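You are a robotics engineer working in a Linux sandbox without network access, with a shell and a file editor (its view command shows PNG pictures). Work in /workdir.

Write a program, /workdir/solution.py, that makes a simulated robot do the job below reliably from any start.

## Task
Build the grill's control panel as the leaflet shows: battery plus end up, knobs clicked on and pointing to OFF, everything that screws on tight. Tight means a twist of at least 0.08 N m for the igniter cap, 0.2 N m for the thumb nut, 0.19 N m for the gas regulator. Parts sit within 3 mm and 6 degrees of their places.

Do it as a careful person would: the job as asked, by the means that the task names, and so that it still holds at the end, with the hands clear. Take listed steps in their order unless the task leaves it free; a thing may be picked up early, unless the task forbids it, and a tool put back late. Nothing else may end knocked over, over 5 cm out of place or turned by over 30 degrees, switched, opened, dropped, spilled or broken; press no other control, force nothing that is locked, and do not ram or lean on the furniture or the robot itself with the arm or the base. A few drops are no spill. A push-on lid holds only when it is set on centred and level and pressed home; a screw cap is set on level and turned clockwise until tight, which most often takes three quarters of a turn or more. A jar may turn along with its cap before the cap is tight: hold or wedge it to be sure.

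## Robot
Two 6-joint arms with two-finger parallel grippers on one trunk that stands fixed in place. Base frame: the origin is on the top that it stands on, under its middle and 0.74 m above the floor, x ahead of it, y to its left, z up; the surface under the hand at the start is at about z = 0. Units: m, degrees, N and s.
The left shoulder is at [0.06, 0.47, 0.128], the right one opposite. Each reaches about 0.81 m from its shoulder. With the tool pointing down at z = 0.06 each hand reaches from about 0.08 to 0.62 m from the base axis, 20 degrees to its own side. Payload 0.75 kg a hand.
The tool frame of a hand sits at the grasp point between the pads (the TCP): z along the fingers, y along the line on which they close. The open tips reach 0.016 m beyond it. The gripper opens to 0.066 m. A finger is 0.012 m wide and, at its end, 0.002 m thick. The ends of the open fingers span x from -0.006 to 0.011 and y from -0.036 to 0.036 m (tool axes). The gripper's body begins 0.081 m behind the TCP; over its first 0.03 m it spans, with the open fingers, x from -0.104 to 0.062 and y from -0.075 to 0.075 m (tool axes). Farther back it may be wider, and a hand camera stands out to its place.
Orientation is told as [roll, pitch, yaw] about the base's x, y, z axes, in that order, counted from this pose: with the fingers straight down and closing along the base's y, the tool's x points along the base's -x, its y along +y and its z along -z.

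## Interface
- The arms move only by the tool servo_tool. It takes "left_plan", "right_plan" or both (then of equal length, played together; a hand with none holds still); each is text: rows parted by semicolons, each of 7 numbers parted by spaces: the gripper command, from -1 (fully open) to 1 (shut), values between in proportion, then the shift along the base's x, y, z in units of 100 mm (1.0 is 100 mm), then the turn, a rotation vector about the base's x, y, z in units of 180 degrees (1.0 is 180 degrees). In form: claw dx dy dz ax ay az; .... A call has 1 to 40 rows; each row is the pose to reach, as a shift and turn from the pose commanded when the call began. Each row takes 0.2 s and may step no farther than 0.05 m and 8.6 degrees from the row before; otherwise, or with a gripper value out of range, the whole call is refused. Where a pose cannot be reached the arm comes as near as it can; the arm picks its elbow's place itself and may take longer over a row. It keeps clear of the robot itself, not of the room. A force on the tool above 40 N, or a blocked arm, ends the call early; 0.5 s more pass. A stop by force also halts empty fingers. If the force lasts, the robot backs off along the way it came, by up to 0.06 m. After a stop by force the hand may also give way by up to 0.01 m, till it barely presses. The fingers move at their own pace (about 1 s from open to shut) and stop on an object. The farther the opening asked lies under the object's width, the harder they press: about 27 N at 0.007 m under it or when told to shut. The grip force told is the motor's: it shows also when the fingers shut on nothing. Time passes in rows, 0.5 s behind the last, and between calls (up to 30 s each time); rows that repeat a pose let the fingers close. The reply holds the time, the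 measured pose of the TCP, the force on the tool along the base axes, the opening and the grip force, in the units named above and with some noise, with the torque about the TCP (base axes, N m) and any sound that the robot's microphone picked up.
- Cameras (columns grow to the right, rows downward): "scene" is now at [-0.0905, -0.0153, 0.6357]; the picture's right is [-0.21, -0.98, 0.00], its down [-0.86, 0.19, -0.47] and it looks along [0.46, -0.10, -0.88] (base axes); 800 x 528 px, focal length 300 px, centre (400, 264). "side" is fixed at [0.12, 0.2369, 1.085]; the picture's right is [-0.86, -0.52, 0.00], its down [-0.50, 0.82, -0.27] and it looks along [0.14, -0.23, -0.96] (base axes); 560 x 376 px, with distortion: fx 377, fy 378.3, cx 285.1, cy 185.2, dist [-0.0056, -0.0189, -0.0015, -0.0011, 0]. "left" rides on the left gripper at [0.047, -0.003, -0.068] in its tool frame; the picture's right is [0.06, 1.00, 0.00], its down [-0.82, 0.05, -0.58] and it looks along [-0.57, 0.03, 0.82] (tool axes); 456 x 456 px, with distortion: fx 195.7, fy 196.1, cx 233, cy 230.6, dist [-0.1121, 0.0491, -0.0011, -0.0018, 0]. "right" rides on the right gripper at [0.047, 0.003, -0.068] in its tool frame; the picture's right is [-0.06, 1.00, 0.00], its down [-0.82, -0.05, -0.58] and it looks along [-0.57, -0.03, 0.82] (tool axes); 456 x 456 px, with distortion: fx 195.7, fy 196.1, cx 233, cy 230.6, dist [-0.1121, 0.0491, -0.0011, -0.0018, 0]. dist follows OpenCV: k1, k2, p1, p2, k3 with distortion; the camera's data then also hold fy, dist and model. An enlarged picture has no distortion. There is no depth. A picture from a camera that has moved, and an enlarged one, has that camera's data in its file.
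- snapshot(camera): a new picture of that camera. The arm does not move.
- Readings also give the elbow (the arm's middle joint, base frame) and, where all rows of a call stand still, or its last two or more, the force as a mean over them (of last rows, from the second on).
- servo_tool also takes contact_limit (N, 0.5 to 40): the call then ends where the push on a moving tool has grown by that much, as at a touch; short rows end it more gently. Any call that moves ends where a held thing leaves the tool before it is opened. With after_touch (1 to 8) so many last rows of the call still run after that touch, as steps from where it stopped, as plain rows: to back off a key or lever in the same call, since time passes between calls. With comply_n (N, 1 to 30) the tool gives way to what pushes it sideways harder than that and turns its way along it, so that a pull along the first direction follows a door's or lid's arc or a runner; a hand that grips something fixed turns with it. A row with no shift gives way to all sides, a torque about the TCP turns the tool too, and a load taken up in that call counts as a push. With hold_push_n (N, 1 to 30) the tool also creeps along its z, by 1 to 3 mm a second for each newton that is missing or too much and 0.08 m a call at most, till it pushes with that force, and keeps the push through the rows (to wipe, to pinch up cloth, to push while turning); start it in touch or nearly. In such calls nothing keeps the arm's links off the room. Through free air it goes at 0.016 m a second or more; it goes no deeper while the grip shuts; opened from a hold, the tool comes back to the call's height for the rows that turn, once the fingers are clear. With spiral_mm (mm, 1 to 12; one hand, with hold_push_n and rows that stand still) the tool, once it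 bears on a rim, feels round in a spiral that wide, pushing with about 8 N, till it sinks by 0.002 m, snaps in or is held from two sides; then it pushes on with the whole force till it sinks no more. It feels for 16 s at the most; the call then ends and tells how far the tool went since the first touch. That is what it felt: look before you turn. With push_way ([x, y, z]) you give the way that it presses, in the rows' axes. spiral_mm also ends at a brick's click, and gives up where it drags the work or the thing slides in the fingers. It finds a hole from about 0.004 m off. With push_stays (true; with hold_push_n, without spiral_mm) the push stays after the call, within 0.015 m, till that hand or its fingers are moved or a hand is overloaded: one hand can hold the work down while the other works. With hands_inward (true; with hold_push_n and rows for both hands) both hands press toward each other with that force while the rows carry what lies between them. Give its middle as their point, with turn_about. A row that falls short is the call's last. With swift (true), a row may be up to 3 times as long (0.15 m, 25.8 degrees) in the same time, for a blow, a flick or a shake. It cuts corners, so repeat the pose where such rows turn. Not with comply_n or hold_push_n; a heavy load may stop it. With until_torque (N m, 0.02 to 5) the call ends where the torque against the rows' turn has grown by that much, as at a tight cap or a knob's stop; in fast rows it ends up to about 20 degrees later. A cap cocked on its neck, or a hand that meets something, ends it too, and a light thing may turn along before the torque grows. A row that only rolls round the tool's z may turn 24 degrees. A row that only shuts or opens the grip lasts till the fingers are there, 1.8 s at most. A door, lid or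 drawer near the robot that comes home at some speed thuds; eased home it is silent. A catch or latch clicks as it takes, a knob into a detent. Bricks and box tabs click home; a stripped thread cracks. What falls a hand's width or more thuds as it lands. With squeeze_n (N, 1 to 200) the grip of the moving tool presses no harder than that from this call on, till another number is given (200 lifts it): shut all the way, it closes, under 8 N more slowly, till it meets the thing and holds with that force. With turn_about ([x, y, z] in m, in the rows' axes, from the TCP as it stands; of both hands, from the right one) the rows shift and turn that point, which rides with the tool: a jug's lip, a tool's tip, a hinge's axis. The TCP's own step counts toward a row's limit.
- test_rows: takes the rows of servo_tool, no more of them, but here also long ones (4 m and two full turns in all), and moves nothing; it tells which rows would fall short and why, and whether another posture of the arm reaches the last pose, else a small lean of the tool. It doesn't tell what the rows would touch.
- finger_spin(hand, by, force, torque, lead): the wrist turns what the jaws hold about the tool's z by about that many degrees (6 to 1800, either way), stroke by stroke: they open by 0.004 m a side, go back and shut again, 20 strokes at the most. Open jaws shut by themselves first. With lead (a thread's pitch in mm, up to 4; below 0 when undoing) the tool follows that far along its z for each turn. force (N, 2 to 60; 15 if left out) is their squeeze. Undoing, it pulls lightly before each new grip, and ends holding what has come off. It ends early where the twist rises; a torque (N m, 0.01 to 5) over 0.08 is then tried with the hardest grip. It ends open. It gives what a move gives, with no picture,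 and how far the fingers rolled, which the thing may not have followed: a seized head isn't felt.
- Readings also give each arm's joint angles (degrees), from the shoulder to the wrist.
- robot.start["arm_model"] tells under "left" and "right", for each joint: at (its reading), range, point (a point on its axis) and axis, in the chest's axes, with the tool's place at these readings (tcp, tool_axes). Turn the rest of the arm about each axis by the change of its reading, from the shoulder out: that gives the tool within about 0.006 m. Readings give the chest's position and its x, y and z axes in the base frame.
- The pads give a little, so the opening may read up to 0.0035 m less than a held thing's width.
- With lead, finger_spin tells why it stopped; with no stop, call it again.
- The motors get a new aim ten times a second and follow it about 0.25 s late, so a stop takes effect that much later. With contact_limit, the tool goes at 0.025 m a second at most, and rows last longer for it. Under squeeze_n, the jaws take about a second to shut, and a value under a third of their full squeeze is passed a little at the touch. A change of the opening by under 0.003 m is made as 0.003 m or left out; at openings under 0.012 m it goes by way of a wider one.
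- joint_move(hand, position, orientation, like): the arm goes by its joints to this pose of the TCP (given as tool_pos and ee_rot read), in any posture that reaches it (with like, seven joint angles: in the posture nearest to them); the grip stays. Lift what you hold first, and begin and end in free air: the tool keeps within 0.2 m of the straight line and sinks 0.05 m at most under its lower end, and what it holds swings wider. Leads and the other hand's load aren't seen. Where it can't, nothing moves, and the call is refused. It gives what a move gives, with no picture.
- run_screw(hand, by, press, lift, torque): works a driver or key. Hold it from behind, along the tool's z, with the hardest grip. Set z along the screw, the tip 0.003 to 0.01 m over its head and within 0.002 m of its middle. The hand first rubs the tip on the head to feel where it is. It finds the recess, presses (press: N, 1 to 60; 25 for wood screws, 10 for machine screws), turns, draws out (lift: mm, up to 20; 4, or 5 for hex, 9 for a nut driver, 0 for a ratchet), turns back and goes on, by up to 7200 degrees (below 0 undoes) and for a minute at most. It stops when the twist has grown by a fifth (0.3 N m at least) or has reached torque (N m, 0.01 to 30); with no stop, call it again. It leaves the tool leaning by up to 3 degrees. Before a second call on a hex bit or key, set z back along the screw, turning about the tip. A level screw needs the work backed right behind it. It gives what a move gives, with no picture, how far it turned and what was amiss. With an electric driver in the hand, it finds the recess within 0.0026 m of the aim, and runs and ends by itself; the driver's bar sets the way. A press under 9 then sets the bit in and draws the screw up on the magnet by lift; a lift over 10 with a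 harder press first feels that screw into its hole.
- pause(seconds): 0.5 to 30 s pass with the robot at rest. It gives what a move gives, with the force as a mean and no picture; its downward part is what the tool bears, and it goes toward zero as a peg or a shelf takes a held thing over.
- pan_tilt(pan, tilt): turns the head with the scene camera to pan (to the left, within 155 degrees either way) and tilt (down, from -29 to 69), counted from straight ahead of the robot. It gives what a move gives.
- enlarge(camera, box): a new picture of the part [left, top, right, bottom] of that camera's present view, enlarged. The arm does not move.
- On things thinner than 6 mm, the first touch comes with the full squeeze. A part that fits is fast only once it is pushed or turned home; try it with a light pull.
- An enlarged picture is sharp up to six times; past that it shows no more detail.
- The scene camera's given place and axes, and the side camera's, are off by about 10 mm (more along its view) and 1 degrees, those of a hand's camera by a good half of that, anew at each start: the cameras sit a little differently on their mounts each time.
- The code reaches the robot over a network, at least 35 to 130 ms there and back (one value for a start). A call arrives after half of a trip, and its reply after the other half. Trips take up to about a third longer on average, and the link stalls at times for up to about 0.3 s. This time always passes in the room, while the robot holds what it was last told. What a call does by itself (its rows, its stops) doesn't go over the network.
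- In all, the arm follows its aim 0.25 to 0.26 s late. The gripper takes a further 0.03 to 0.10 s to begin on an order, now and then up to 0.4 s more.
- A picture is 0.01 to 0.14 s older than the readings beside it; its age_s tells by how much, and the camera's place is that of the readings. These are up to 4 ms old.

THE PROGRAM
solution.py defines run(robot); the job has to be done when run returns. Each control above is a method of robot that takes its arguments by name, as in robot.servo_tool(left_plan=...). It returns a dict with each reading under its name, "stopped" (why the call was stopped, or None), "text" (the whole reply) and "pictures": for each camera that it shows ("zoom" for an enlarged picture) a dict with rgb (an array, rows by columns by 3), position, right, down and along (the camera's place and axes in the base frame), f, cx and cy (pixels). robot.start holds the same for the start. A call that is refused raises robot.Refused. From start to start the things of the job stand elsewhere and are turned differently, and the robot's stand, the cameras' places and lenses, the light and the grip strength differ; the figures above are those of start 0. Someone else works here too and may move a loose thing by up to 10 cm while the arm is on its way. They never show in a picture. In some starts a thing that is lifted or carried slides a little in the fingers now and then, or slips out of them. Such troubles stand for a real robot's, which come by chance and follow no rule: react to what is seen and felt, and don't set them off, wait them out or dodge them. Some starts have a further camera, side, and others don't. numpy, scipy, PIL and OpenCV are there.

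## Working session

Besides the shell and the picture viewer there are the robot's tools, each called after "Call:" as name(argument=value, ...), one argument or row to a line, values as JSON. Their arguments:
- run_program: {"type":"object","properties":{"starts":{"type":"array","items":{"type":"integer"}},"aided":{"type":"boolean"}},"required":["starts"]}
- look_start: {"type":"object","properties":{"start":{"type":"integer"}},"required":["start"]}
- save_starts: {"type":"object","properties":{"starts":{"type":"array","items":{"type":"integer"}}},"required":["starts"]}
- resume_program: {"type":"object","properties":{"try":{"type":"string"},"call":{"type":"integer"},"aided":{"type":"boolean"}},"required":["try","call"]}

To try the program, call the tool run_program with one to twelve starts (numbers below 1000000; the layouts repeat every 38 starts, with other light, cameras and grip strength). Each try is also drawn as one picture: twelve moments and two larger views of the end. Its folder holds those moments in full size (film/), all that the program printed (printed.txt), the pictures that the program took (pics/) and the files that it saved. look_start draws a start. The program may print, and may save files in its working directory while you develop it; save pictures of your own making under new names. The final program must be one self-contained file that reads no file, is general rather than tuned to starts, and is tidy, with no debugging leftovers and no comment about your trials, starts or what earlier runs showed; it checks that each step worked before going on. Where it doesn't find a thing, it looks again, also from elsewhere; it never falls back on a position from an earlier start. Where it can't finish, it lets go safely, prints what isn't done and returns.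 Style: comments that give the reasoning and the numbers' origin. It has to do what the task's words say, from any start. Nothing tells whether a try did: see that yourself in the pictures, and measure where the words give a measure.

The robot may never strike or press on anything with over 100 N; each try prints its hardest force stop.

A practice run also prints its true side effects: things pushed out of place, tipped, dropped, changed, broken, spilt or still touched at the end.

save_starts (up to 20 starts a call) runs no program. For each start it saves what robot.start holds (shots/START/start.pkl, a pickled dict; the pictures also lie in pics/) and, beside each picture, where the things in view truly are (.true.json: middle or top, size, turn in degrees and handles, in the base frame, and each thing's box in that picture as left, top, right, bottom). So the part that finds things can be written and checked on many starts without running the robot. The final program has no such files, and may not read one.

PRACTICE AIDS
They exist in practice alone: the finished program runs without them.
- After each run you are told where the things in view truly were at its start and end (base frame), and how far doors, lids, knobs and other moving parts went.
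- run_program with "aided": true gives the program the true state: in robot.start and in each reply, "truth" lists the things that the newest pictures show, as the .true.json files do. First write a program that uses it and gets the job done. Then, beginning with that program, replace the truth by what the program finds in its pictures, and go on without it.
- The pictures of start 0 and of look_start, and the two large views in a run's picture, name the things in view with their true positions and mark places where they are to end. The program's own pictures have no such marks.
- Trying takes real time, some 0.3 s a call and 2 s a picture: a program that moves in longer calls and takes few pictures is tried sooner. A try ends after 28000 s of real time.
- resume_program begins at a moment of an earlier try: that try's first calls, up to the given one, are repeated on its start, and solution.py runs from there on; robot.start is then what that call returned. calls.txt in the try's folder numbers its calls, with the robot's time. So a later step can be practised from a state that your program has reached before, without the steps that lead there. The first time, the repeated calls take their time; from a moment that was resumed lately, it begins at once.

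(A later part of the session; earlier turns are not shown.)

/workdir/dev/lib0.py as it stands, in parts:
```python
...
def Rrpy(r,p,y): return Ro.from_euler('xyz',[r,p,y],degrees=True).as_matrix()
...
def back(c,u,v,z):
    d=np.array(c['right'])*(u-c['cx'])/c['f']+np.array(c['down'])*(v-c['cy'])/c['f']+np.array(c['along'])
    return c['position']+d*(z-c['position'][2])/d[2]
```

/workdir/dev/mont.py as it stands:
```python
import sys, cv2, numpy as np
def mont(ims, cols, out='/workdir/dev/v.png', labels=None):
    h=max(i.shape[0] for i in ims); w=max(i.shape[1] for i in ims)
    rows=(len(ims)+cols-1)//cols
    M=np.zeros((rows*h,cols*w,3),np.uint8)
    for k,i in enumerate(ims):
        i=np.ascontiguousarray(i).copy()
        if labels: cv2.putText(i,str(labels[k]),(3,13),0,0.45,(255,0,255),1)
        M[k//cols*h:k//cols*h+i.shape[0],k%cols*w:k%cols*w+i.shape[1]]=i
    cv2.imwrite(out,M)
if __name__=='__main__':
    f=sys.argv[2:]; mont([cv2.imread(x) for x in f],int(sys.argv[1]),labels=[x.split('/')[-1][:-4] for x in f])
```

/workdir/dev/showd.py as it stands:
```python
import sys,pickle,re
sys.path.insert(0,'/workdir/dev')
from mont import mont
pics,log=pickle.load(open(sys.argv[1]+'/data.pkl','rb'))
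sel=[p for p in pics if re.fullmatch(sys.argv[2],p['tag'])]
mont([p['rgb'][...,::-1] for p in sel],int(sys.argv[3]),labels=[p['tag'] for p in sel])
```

View /workdir/dev/v.png

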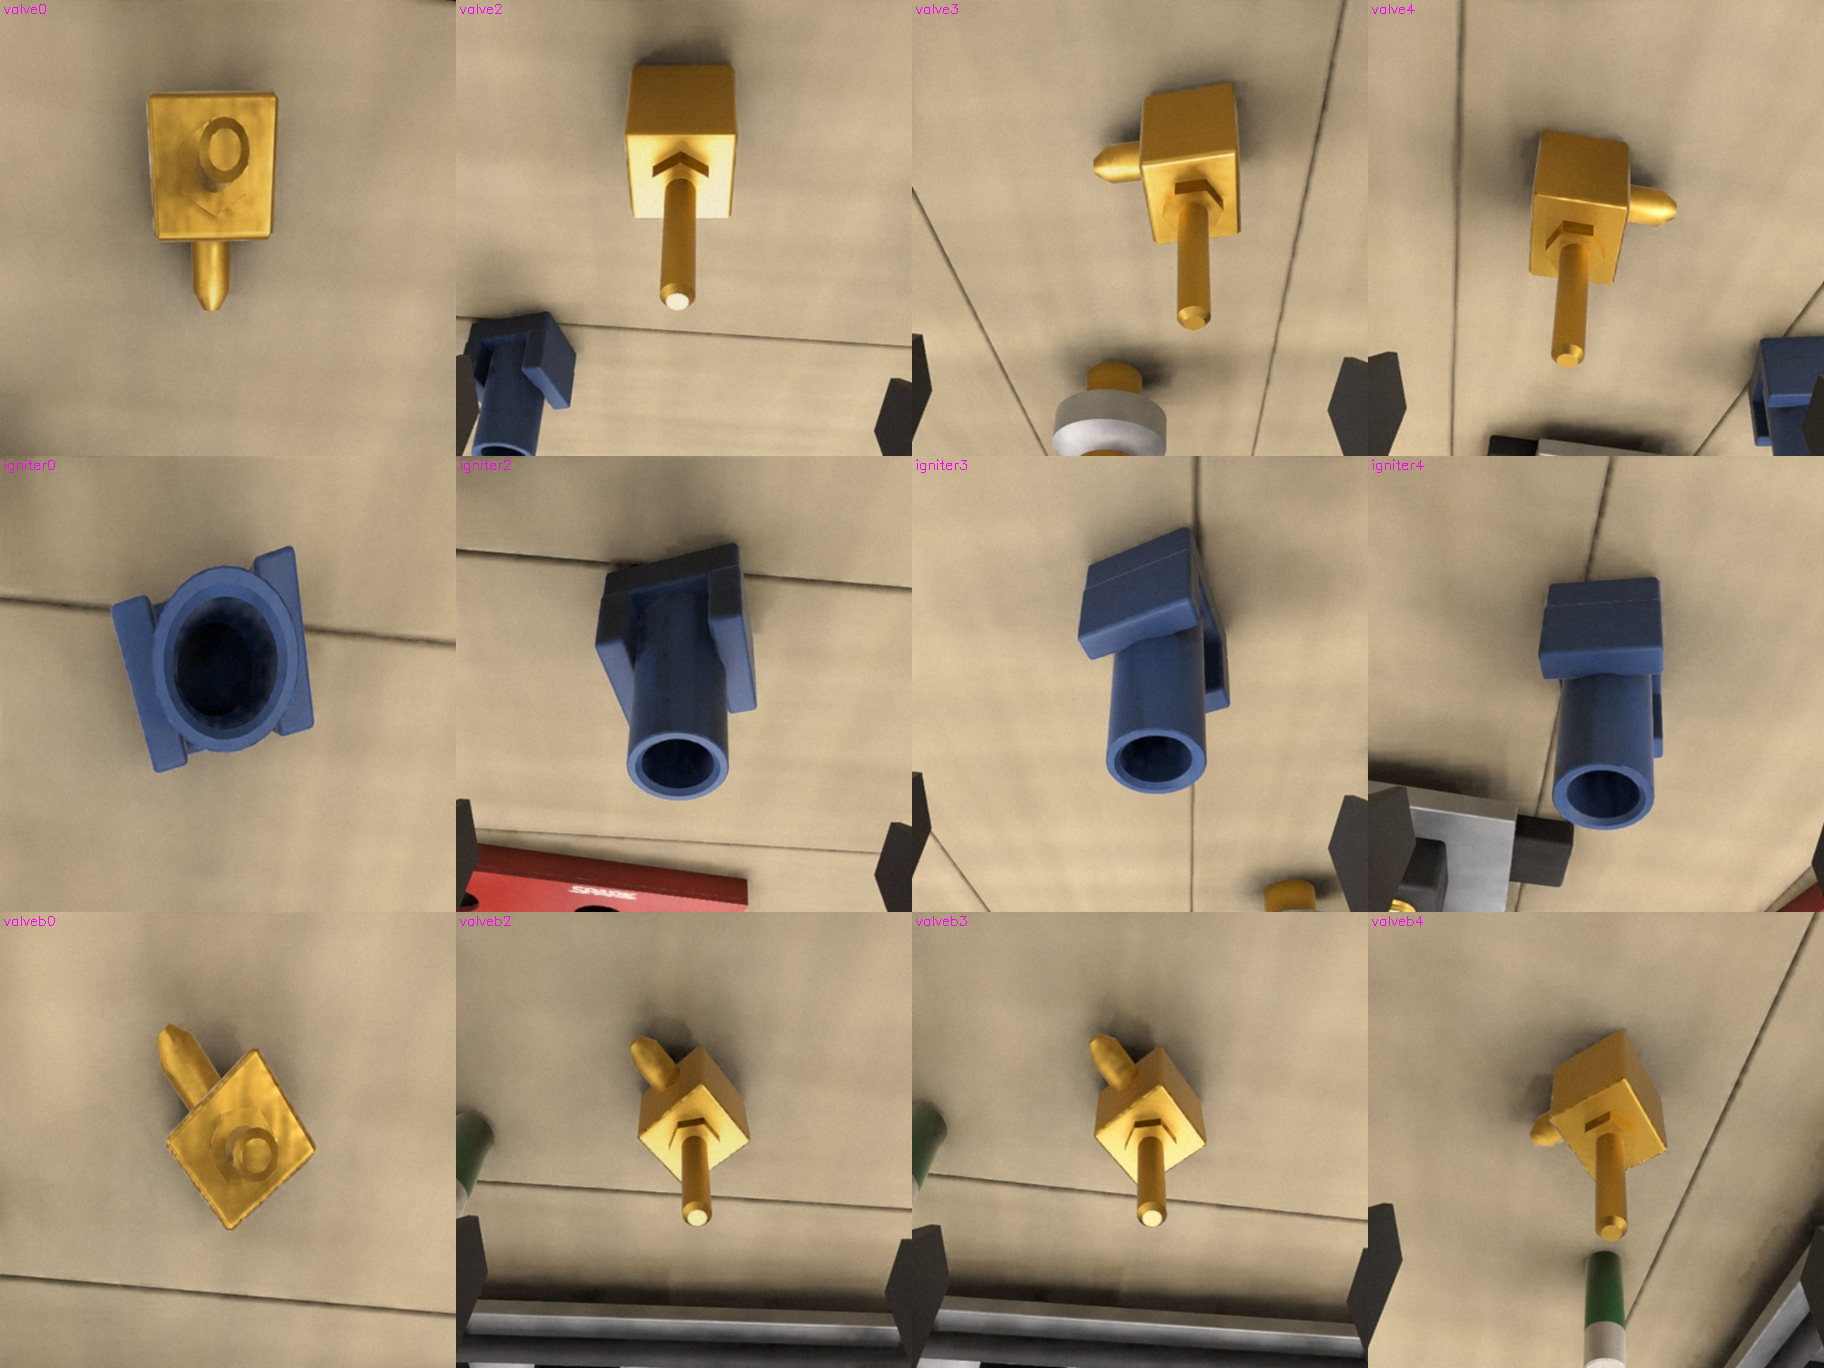

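```bash
cd /workdir; python3 dev/showd.py runs/005_start38 '(reg|battery|cap|bezel|knob|nut)[02]' 4; python3 - <<'EOF'
import pickle,numpy as np
pics,log=pickle.load(open('/workdir/runs/005_start38/data.pkl','rb'))
for h,d,rv,r in log:
    extra=[k for k in r if not (k.startswith('left_') or k.startswith('right_') or k.startswith('chest') or k in('stopped','text','time_s','head pan, tilt') or 'allow' in k)]
    if extra: print(h,np.round(d,3),np.round(rv),r[h+'_tool_pos'],r[h+'_joint angles'],[(k,r[k]) for k in extra])
EOF
```

```text
left [-0.009 -0.001  0.02 ] [ -0. -15.   0.] [0.202, 0.0051, 0.1133] [76.6, 25.9, 0.0, 75.8, -9.0, 76.4, 78.5] [('left hand out of reach, approached as far as the arm can', "row 2 (row 2: the arm would meet the robot's body; short by 0.009 m and 6.0 degrees)")]
left [-0.004 -0.    -0.013] [-0. -6.  0.] [0.2022, 0.0053, 0.1134] [76.6, 25.9, 0.0, 75.9, -9.1, 76.4, 78.5] [('left hand out of reach, approached as far as the arm can', "row 1 (row 1: the arm would meet the robot's body; short by 0.013 m and 6.0 degrees)")]
left [ 0.012 -0.02   0.007] [ 4. -5. 80.] [0.2034, 0.0063, 0.1137] [76.6, 25.9, 0.0, 75.9, -9.5, 76.7, 81.1] [('left hand out of reach, approached as far as the arm can', "row 1 (row 1: the arm would meet the robot's body; short by 0.002 m and 5.0 degrees)")]
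left [ 0.011 -0.021 -0.014] [ 4. -5. 77.] [0.2034, 0.0062, 0.114] [76.6, 25.9, 0.0, 75.9, -9.5, 76.7, 81.1] [('left hand out of reach, approached as far as the arm can', "row 1 (row 1: the arm would meet the robot's body; short by 0.003 m and 8.0 degrees)")]
right [-0.132  0.064  0.012] [ 2. -2.  0.] [0.1626, -0.0223, 0.2074] [76.8, 20.0, 0.0, 66.6, 0.6, 93.0, 76.7] [('right hand out of reach, approached as far as the arm can', "row 3 (row 3: the arm would meet the robot's body; short by 0.026 m and 0.0 degrees)")]
right [-0.055  0.074 -0.122] [-0. -1. 90.] [0.1634, -0.0221, 0.2075] [76.8, 20.1, 0.0, 66.6, 0.4, 93.0, 76.3] [('right hand out of reach, approached as far as the arm can', "row 1 (row 1: the arm would meet the robot's body; short by 0.011 m and 7.0 degrees)")]
right [-0.055  0.074 -0.142] [-0. -1. 90.] [0.1635, -0.022, 0.2075] [76.8, 20.1, 0.0, 66.5, 0.4, 93.0, 76.3] [('right hand out of reach, approached as far as the arm can', "row 1 (row 1: the arm would meet the robot's body; short by 0.014 m and 7.0 degrees)")]
right [-0.056  0.017 -0.122] [-0. -1. 90.] [0.1635, -0.022, 0.2074] [76.9, 20.1, 0.0, 66.5, 0.4, 93.0, 76.3] [('right hand out of reach, approached as far as the arm can', "row 1 (row 1: the arm would meet the robot's body; short by 0.012 m and 7.0 degrees)")]
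right [-0.056  0.017 -0.142] [-0. -1. 90.] [0.1635, -0.0219, 0.2074] [76.9, 20.1, 0.0, 66.5, 0.4, 93.0, 76.3] [('right hand out of reach, approached as far as the arm can', "row 1 (row 1: the arm would meet the robot's body; short by 0.012 m and 7.0 degrees)")]
right [-0.056  0.007 -0.122] [ 12. -12.  89.] [0.1635, -0.0218, 0.2074] [76.9, 20.1, 0.0, 66.5, 0.4, 93.0, 76.3] [('right hand out of reach, approached as far as the arm can', "row 1 (row 1: the arm would meet the robot's body; short by 0.012 m and 8.0 degrees)")]
right [-0.056  0.007 -0.142] [ 12. -12.  89.] [0.1635, -0.0217, 0.2073] [76.9, 20.1, 0.0, 66.5, 0.4, 93.0, 76.3] [('right hand out of reach, approached as far as the arm can', "row 1 (row 1: the arm would meet the robot's body; short by 0.012 m and 8.0 degrees)")]
right [-0.059  0.007 -0.122] [ 10. -13.  79.] [0.1635, -0.0217, 0.2073] [76.9, 20.1, 0.0, 66.5, 0.4, 93.0, 76.3] [('right hand out of reach, approached as far as the arm can', "row 1 (row 1: the arm would meet the robot's body; short by 0.013 m and 7.0 degrees)")]
right [-0.059  0.007 -0.142] [ 10. -13.  79.] [0.1635, -0.0216, 0.2073] [76.9, 20.1, 0.0, 66.5, 0.4, 93.0, 76.3] [('right hand out of reach, approached as far as the arm can', "row 1 (row 1: the arm would meet the robot's body; short by 0.014 m and 7.0 degrees)")]
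right [-0.059  0.046 -0.122] [-11. -12. -80.] [0.1635, -0.0216, 0.2072] [76.9, 20.1, 0.0, 66.5, 0.4, 93.0, 76.3] [('right hand out of reach, approached as far as the arm can', "row 1 (row 1: the arm would meet the robot's body; short by 0.012 m and 7.0 degrees)")]
right [-0.059  0.046 -0.142] [-11. -12. -80.] [0.1635, -0.0216, 0.2072] [76.9, 20.2, 0.0, 66.5, 0.4, 92.9, 76.3] [('right hand out of reach, approached as far as the arm can', "row 1 (row 1: the arm would meet the robot's body; short by 0.015 m and 7.0 degrees)")]
right [-0.056  0.027 -0.007] [-0. -0. -0.] [0.1636, -0.0216, 0.2071] [76.9, 20.2, 0.0, 66.5, 0.4, 92.9, 76.3] [('right hand out of reach, approached as far as the arm can', "row 1 (row 1: the arm would meet the robot's body; short by 0.032 m and 0.0 degrees)")]
left [ 0.    -0.071  0.094] [ 0.  1. 80.] [0.3325, -0.0131, 0.1738] [61.2, 52.1, 0.0, 16.8, -2.0, 110.7, 27.7] [('left hand out of reach, approached as far as the arm can', 'row 7 (row 7: the arm is stretched; short by 0.005 m and 3.0 degrees)')]
left [ 0.048 -0.027 -0.049] [-1.  2. 33.] [0.3338, -0.015, 0.171] [61.2, 53.7, 0.0, 14.2, -2.1, 111.5, 29.4] [('left hand out of reach, approached as far as the arm can', 'row 1 (row 1: the arm is stretched; short by 0.011 m and 5.0 degrees)')]
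left [ 0.047 -0.025 -0.066] [-1.  2. 31.] [0.3395, -0.0153, 0.1621] [60.7, 54.3, 0.0, 14.8, -2.0, 110.6, 33.1] [('left hand out of reach, approached as far as the arm can', 'row 1 (row 1: the arm is stretched; short by 0.012 m and 4.0 degrees)')]
left [ 0.019 -0.01   0.022] [-14.  16.  80.] [0.3226, -0.0443, 0.1274] [67.0, 57.2, 0.0, 16.9, -12.2, 104.7, 107.2] [('left hand out of reach, approached as far as the arm can', 'row 7 (row 7: the arm is stretched; short by 0.006 m and 9.0 degrees)')]
left [ 0.01  -0.006 -0.022] [-7. 10. 36.] [0.3223, -0.0431, 0.1197] [66.6, 58.0, 0.0, 16.6, -11.2, 105.1, 110.7] [('left hand out of reach, approached as far as the arm can', 'row 1 (row 1: the arm is stretched; short by 0.003 m and 4.0 degrees)')]
left [0.01  0.013 0.005] [   9.   10. -127.] [0.3285, -0.0301, 0.1274] [61.5, 57.5, 0.0, 15.4, 0.8, 108.3, -9.6] [('left hand out of reach, approached as far as the arm can', 'row 16 (row 16: the arm is stretched; short by 0.002 m and 8.0 degrees)')]
```

View /workdir/dev/v.png

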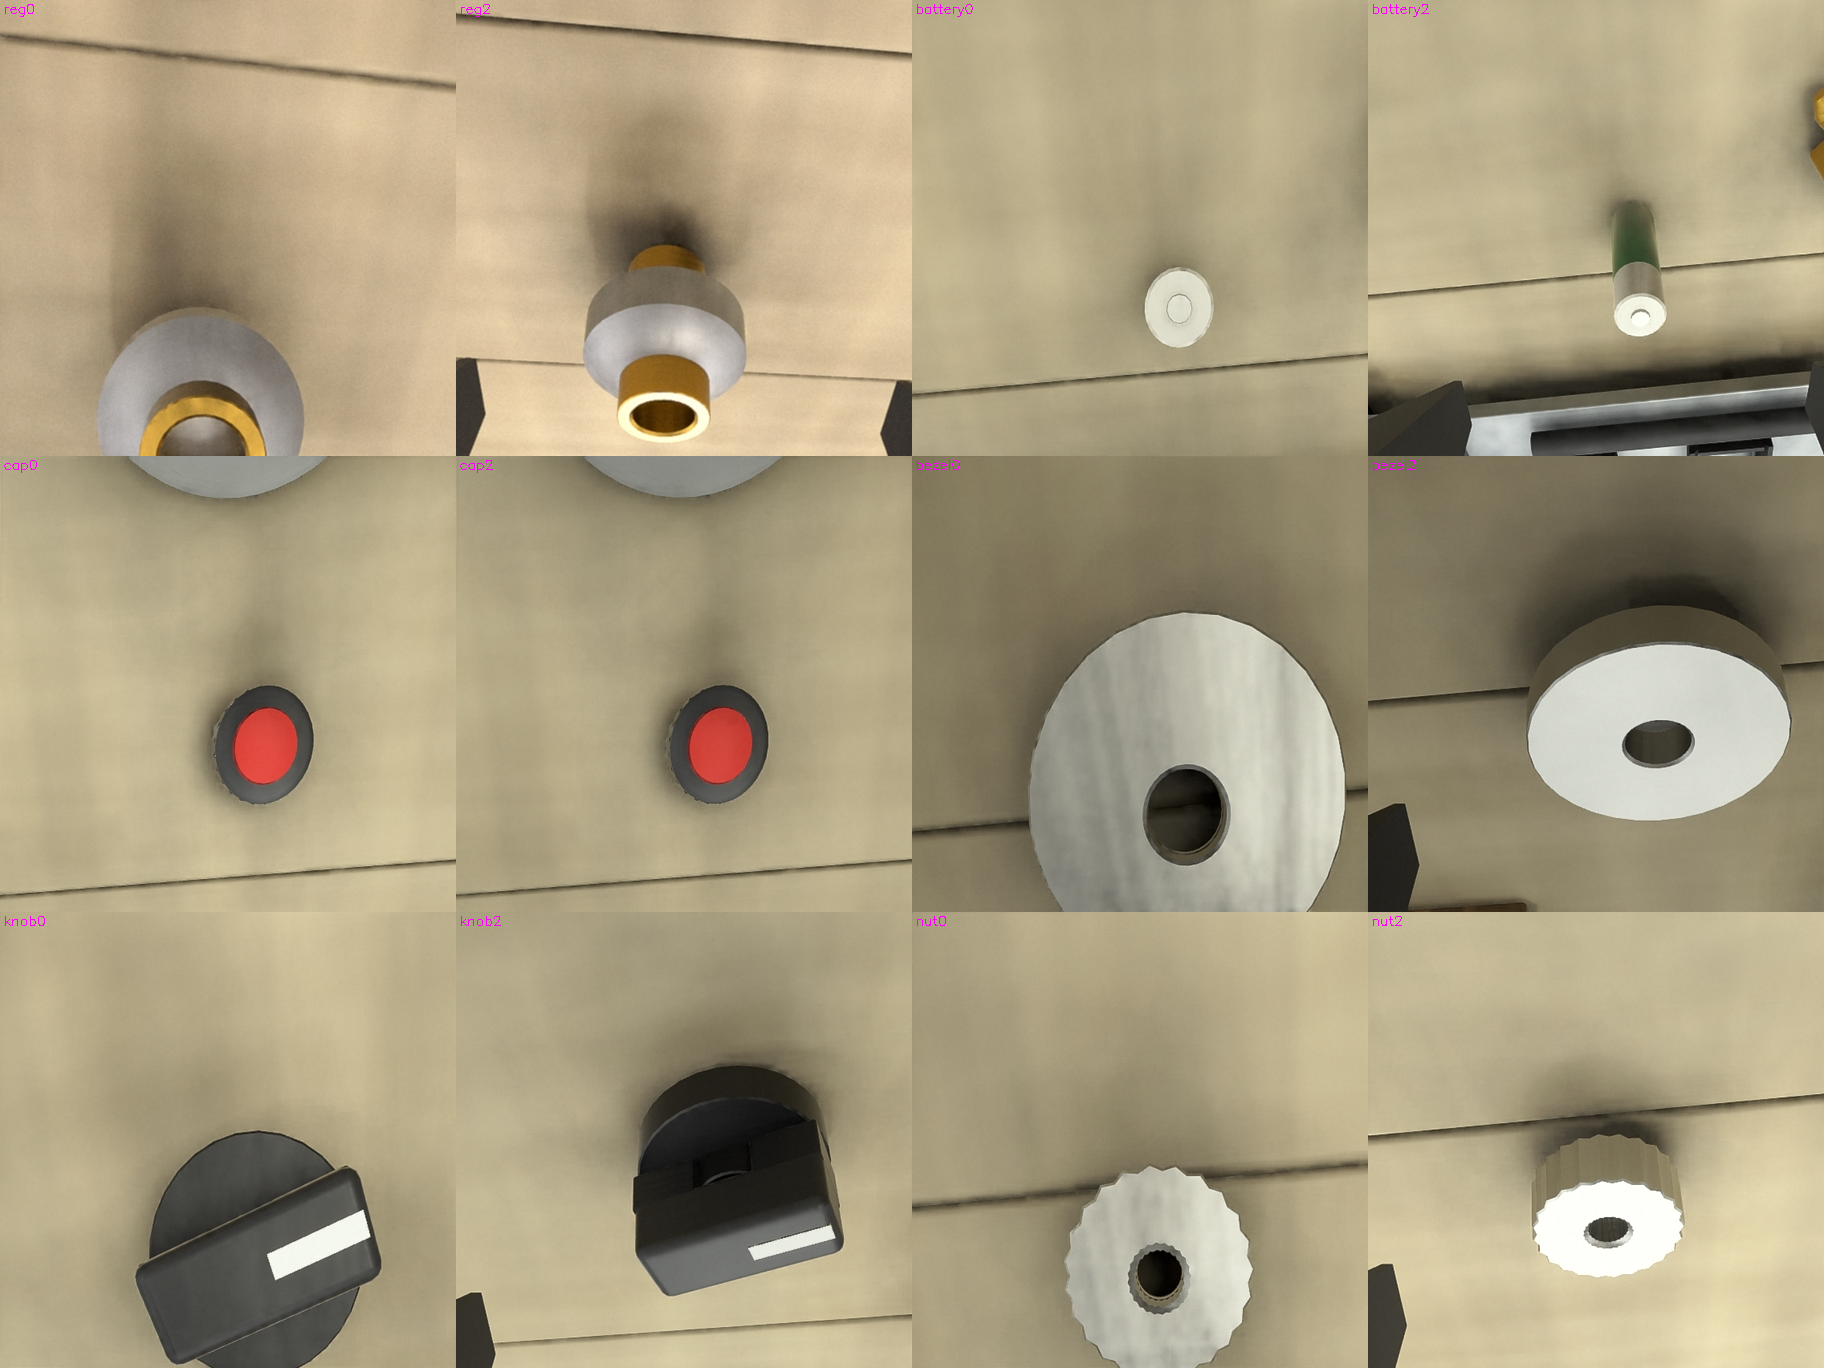

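```bash
cd /workdir; python3 dev/showd.py runs/005_start38 'man(0.14_[013]|0.08_[013]|-0.1_[01]|-0.17_[0123])' 4
```

```text
(no output)
```

View /workdir/dev/v.png

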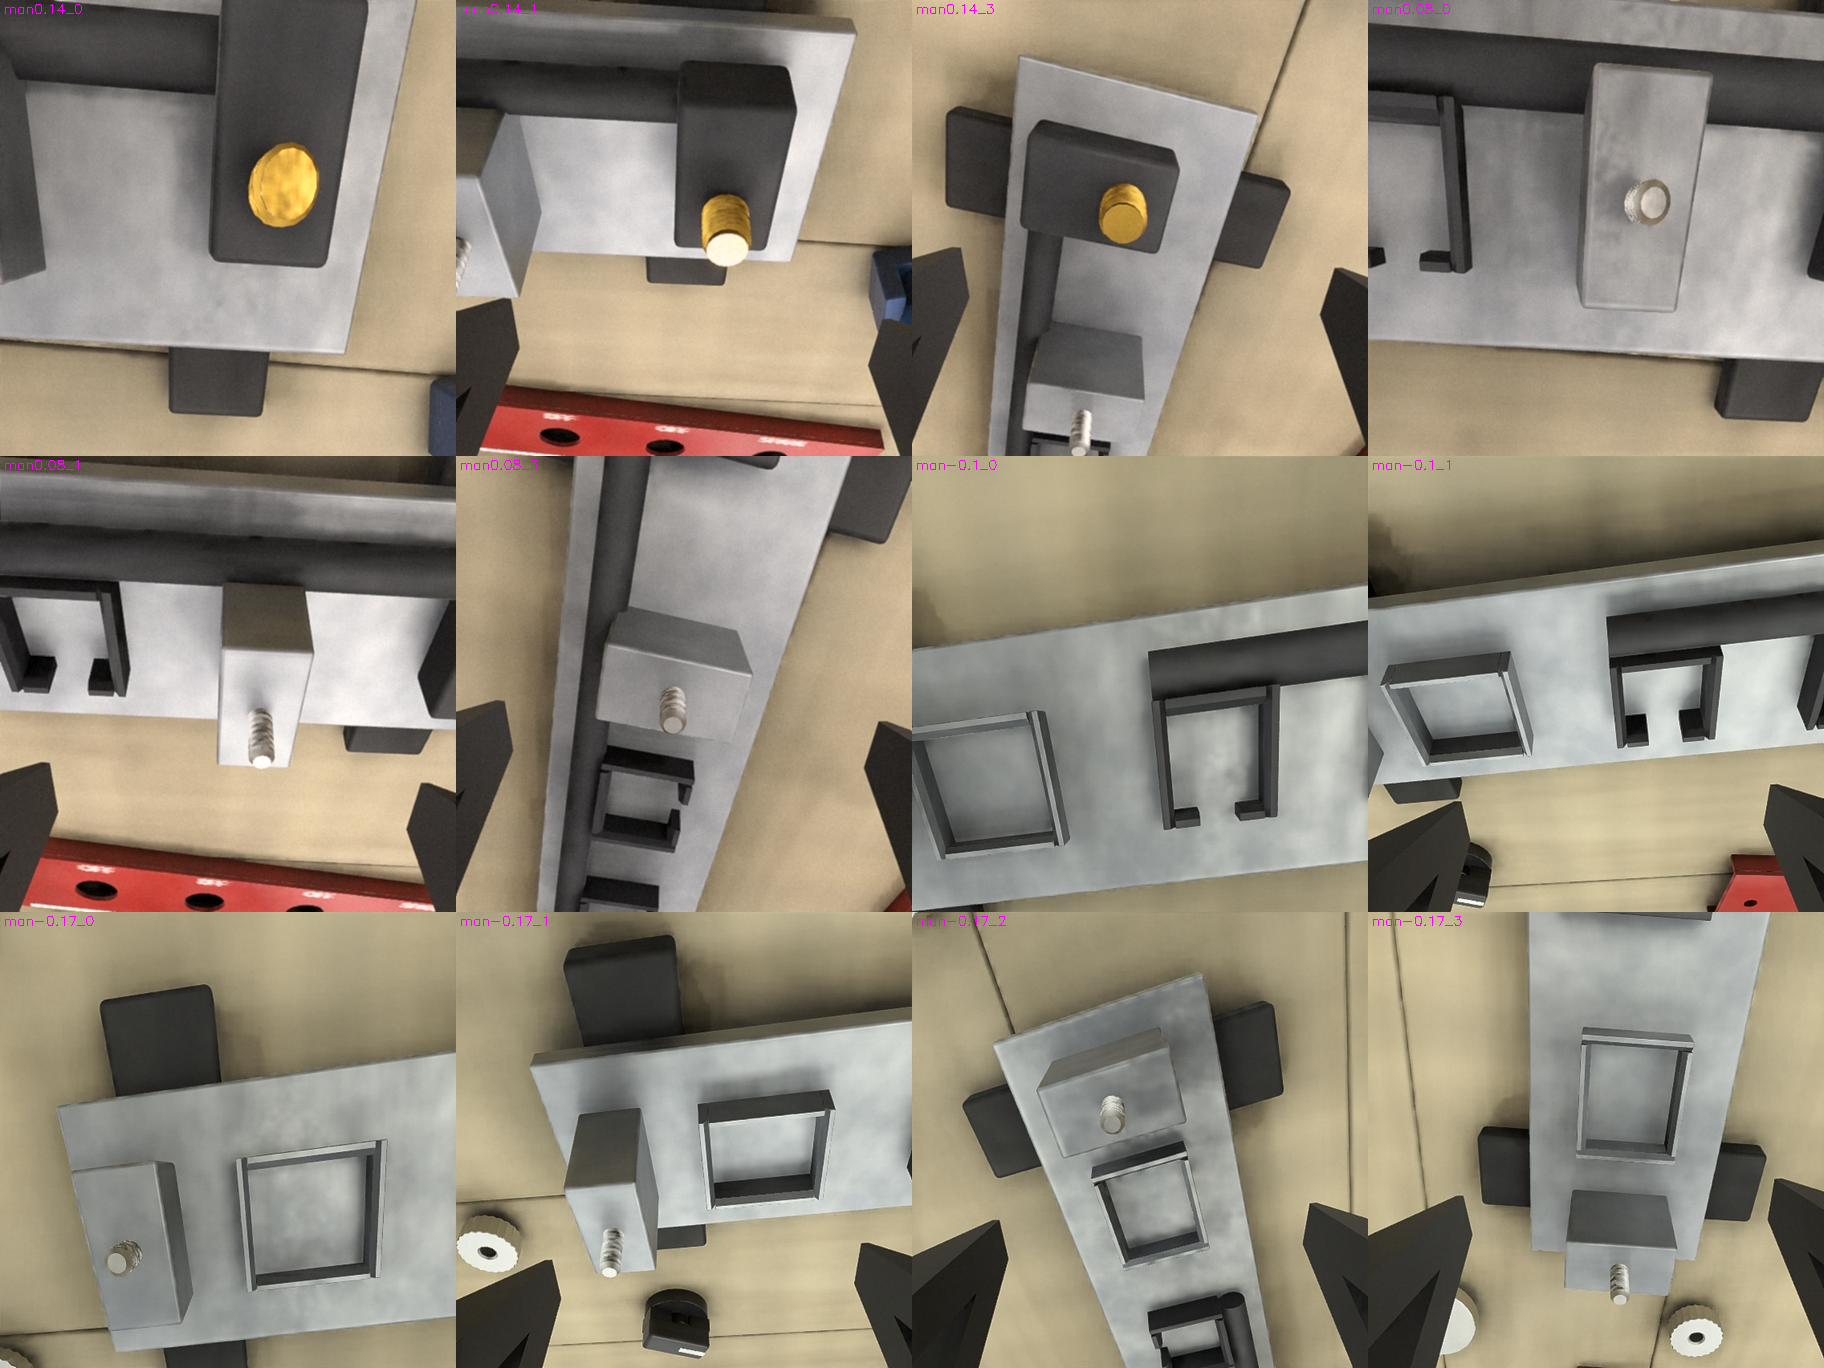

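```bash
cd /workdir
cat > dev/t1.py <<'EOF'
import sys; sys.path.insert(0,'/workdir/dev')
from lib0 import *
import json
c=json.load(open('/workdir/runs/002_start0/pics/007_zoom.json')); c={k:np.array(v) for k,v in c.items()}
Rm=Rrpy(0,0,-88); o=np.array([0.334,-0.022,0])
def m(u,v,z): return np.round((back(c,u,v,z)-o)@Rm*1000,1)
z=0.02
for n,u,v,zz in [('pl',55,268,z),('pl',62,370,z),('pl',761,228,z),('foot',93,240,.012),('foot',146,233,.012),('foot',107,398,.012),('foot',164,390,.012),('foot',692,279,.012),('foot',745,271,.012),
 ('inl',71,272,.045),('inl',122,265,.045),('inl',74,322,.045),('inl',130,314,.045),('stub',88,275,.06),('post',184,226,.055),('post',220,221,.055),('post',194,278,.055),('post',231,272,.055),('stud',198,233,.071),('stud',721,132,.071),
 ('s1',278,236,.03),('s1',333,227,.03),('s1',287,279,.03),('s1',342,268,.03),('s2',386,217,.03),('s2',450,248,.03),('s3',492,196,.03),('s3',559,226,.03),('p',596,176,.03),('p',661,164,.03),('p',609,220,.03),('p',676,207,.03),('pipe',562,242,.026),('pipe',130,326,.026)]:
    print(n,m(u,v,zz))
EOF
python3 dev/t1.py; python3 dev/showd.py runs/005_start38 '(sman300|sman420|span)' 2
```

```text
pl [-199.    22.6   20. ]
pl [-200.1  -45.4   20. ]
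pl [203.  -52.1  20. ]
foot [-178.3   42.6   12. ]
foot [-147.5   39.8   12. ]
foot [-179.7  -64.3   12. ]
foot [-148.7  -67.2   12. ]
foot [155.6 -70.9  12. ]
foot [187.1 -73.4  12. ]
inl [-183.5   -0.3   45. ]
inl [-155.9   -2.7   45. ]
inl [-184.4  -32.8   45. ]
inl [-154.7  -35.3   45. ]
stub [-170.7  -15.3   60. ]
post [-118.     7.2   55. ]
post [-98.3   5.6  55. ]
post [-116.7  -27.9   55. ]
post [-96.9 -29.   55. ]
stud [-108.6  -11.    71. ]
stud [183.6 -16.1  71. ]
s1 [-70.7   5.5  30. ]
s1 [-39.1   3.8  30. ]
s1 [-70.2 -24.5  30. ]
s1 [-39. -25.  30.]
s2 [-8.3  3.  30. ]
s2 [ 23. -27.  30.]
s3 [54.5  2.2 30. ]
s3 [ 87.1 -27.9  30. ]
p [117.1   0.9  30. ]
p [156.7  -0.2  30. ]
p [116.1 -31.   30. ]
p [156.2 -31.9  30. ]
pipe [ 86.7 -36.4  26. ]
pipe [-159.7  -30.6   26. ]
```

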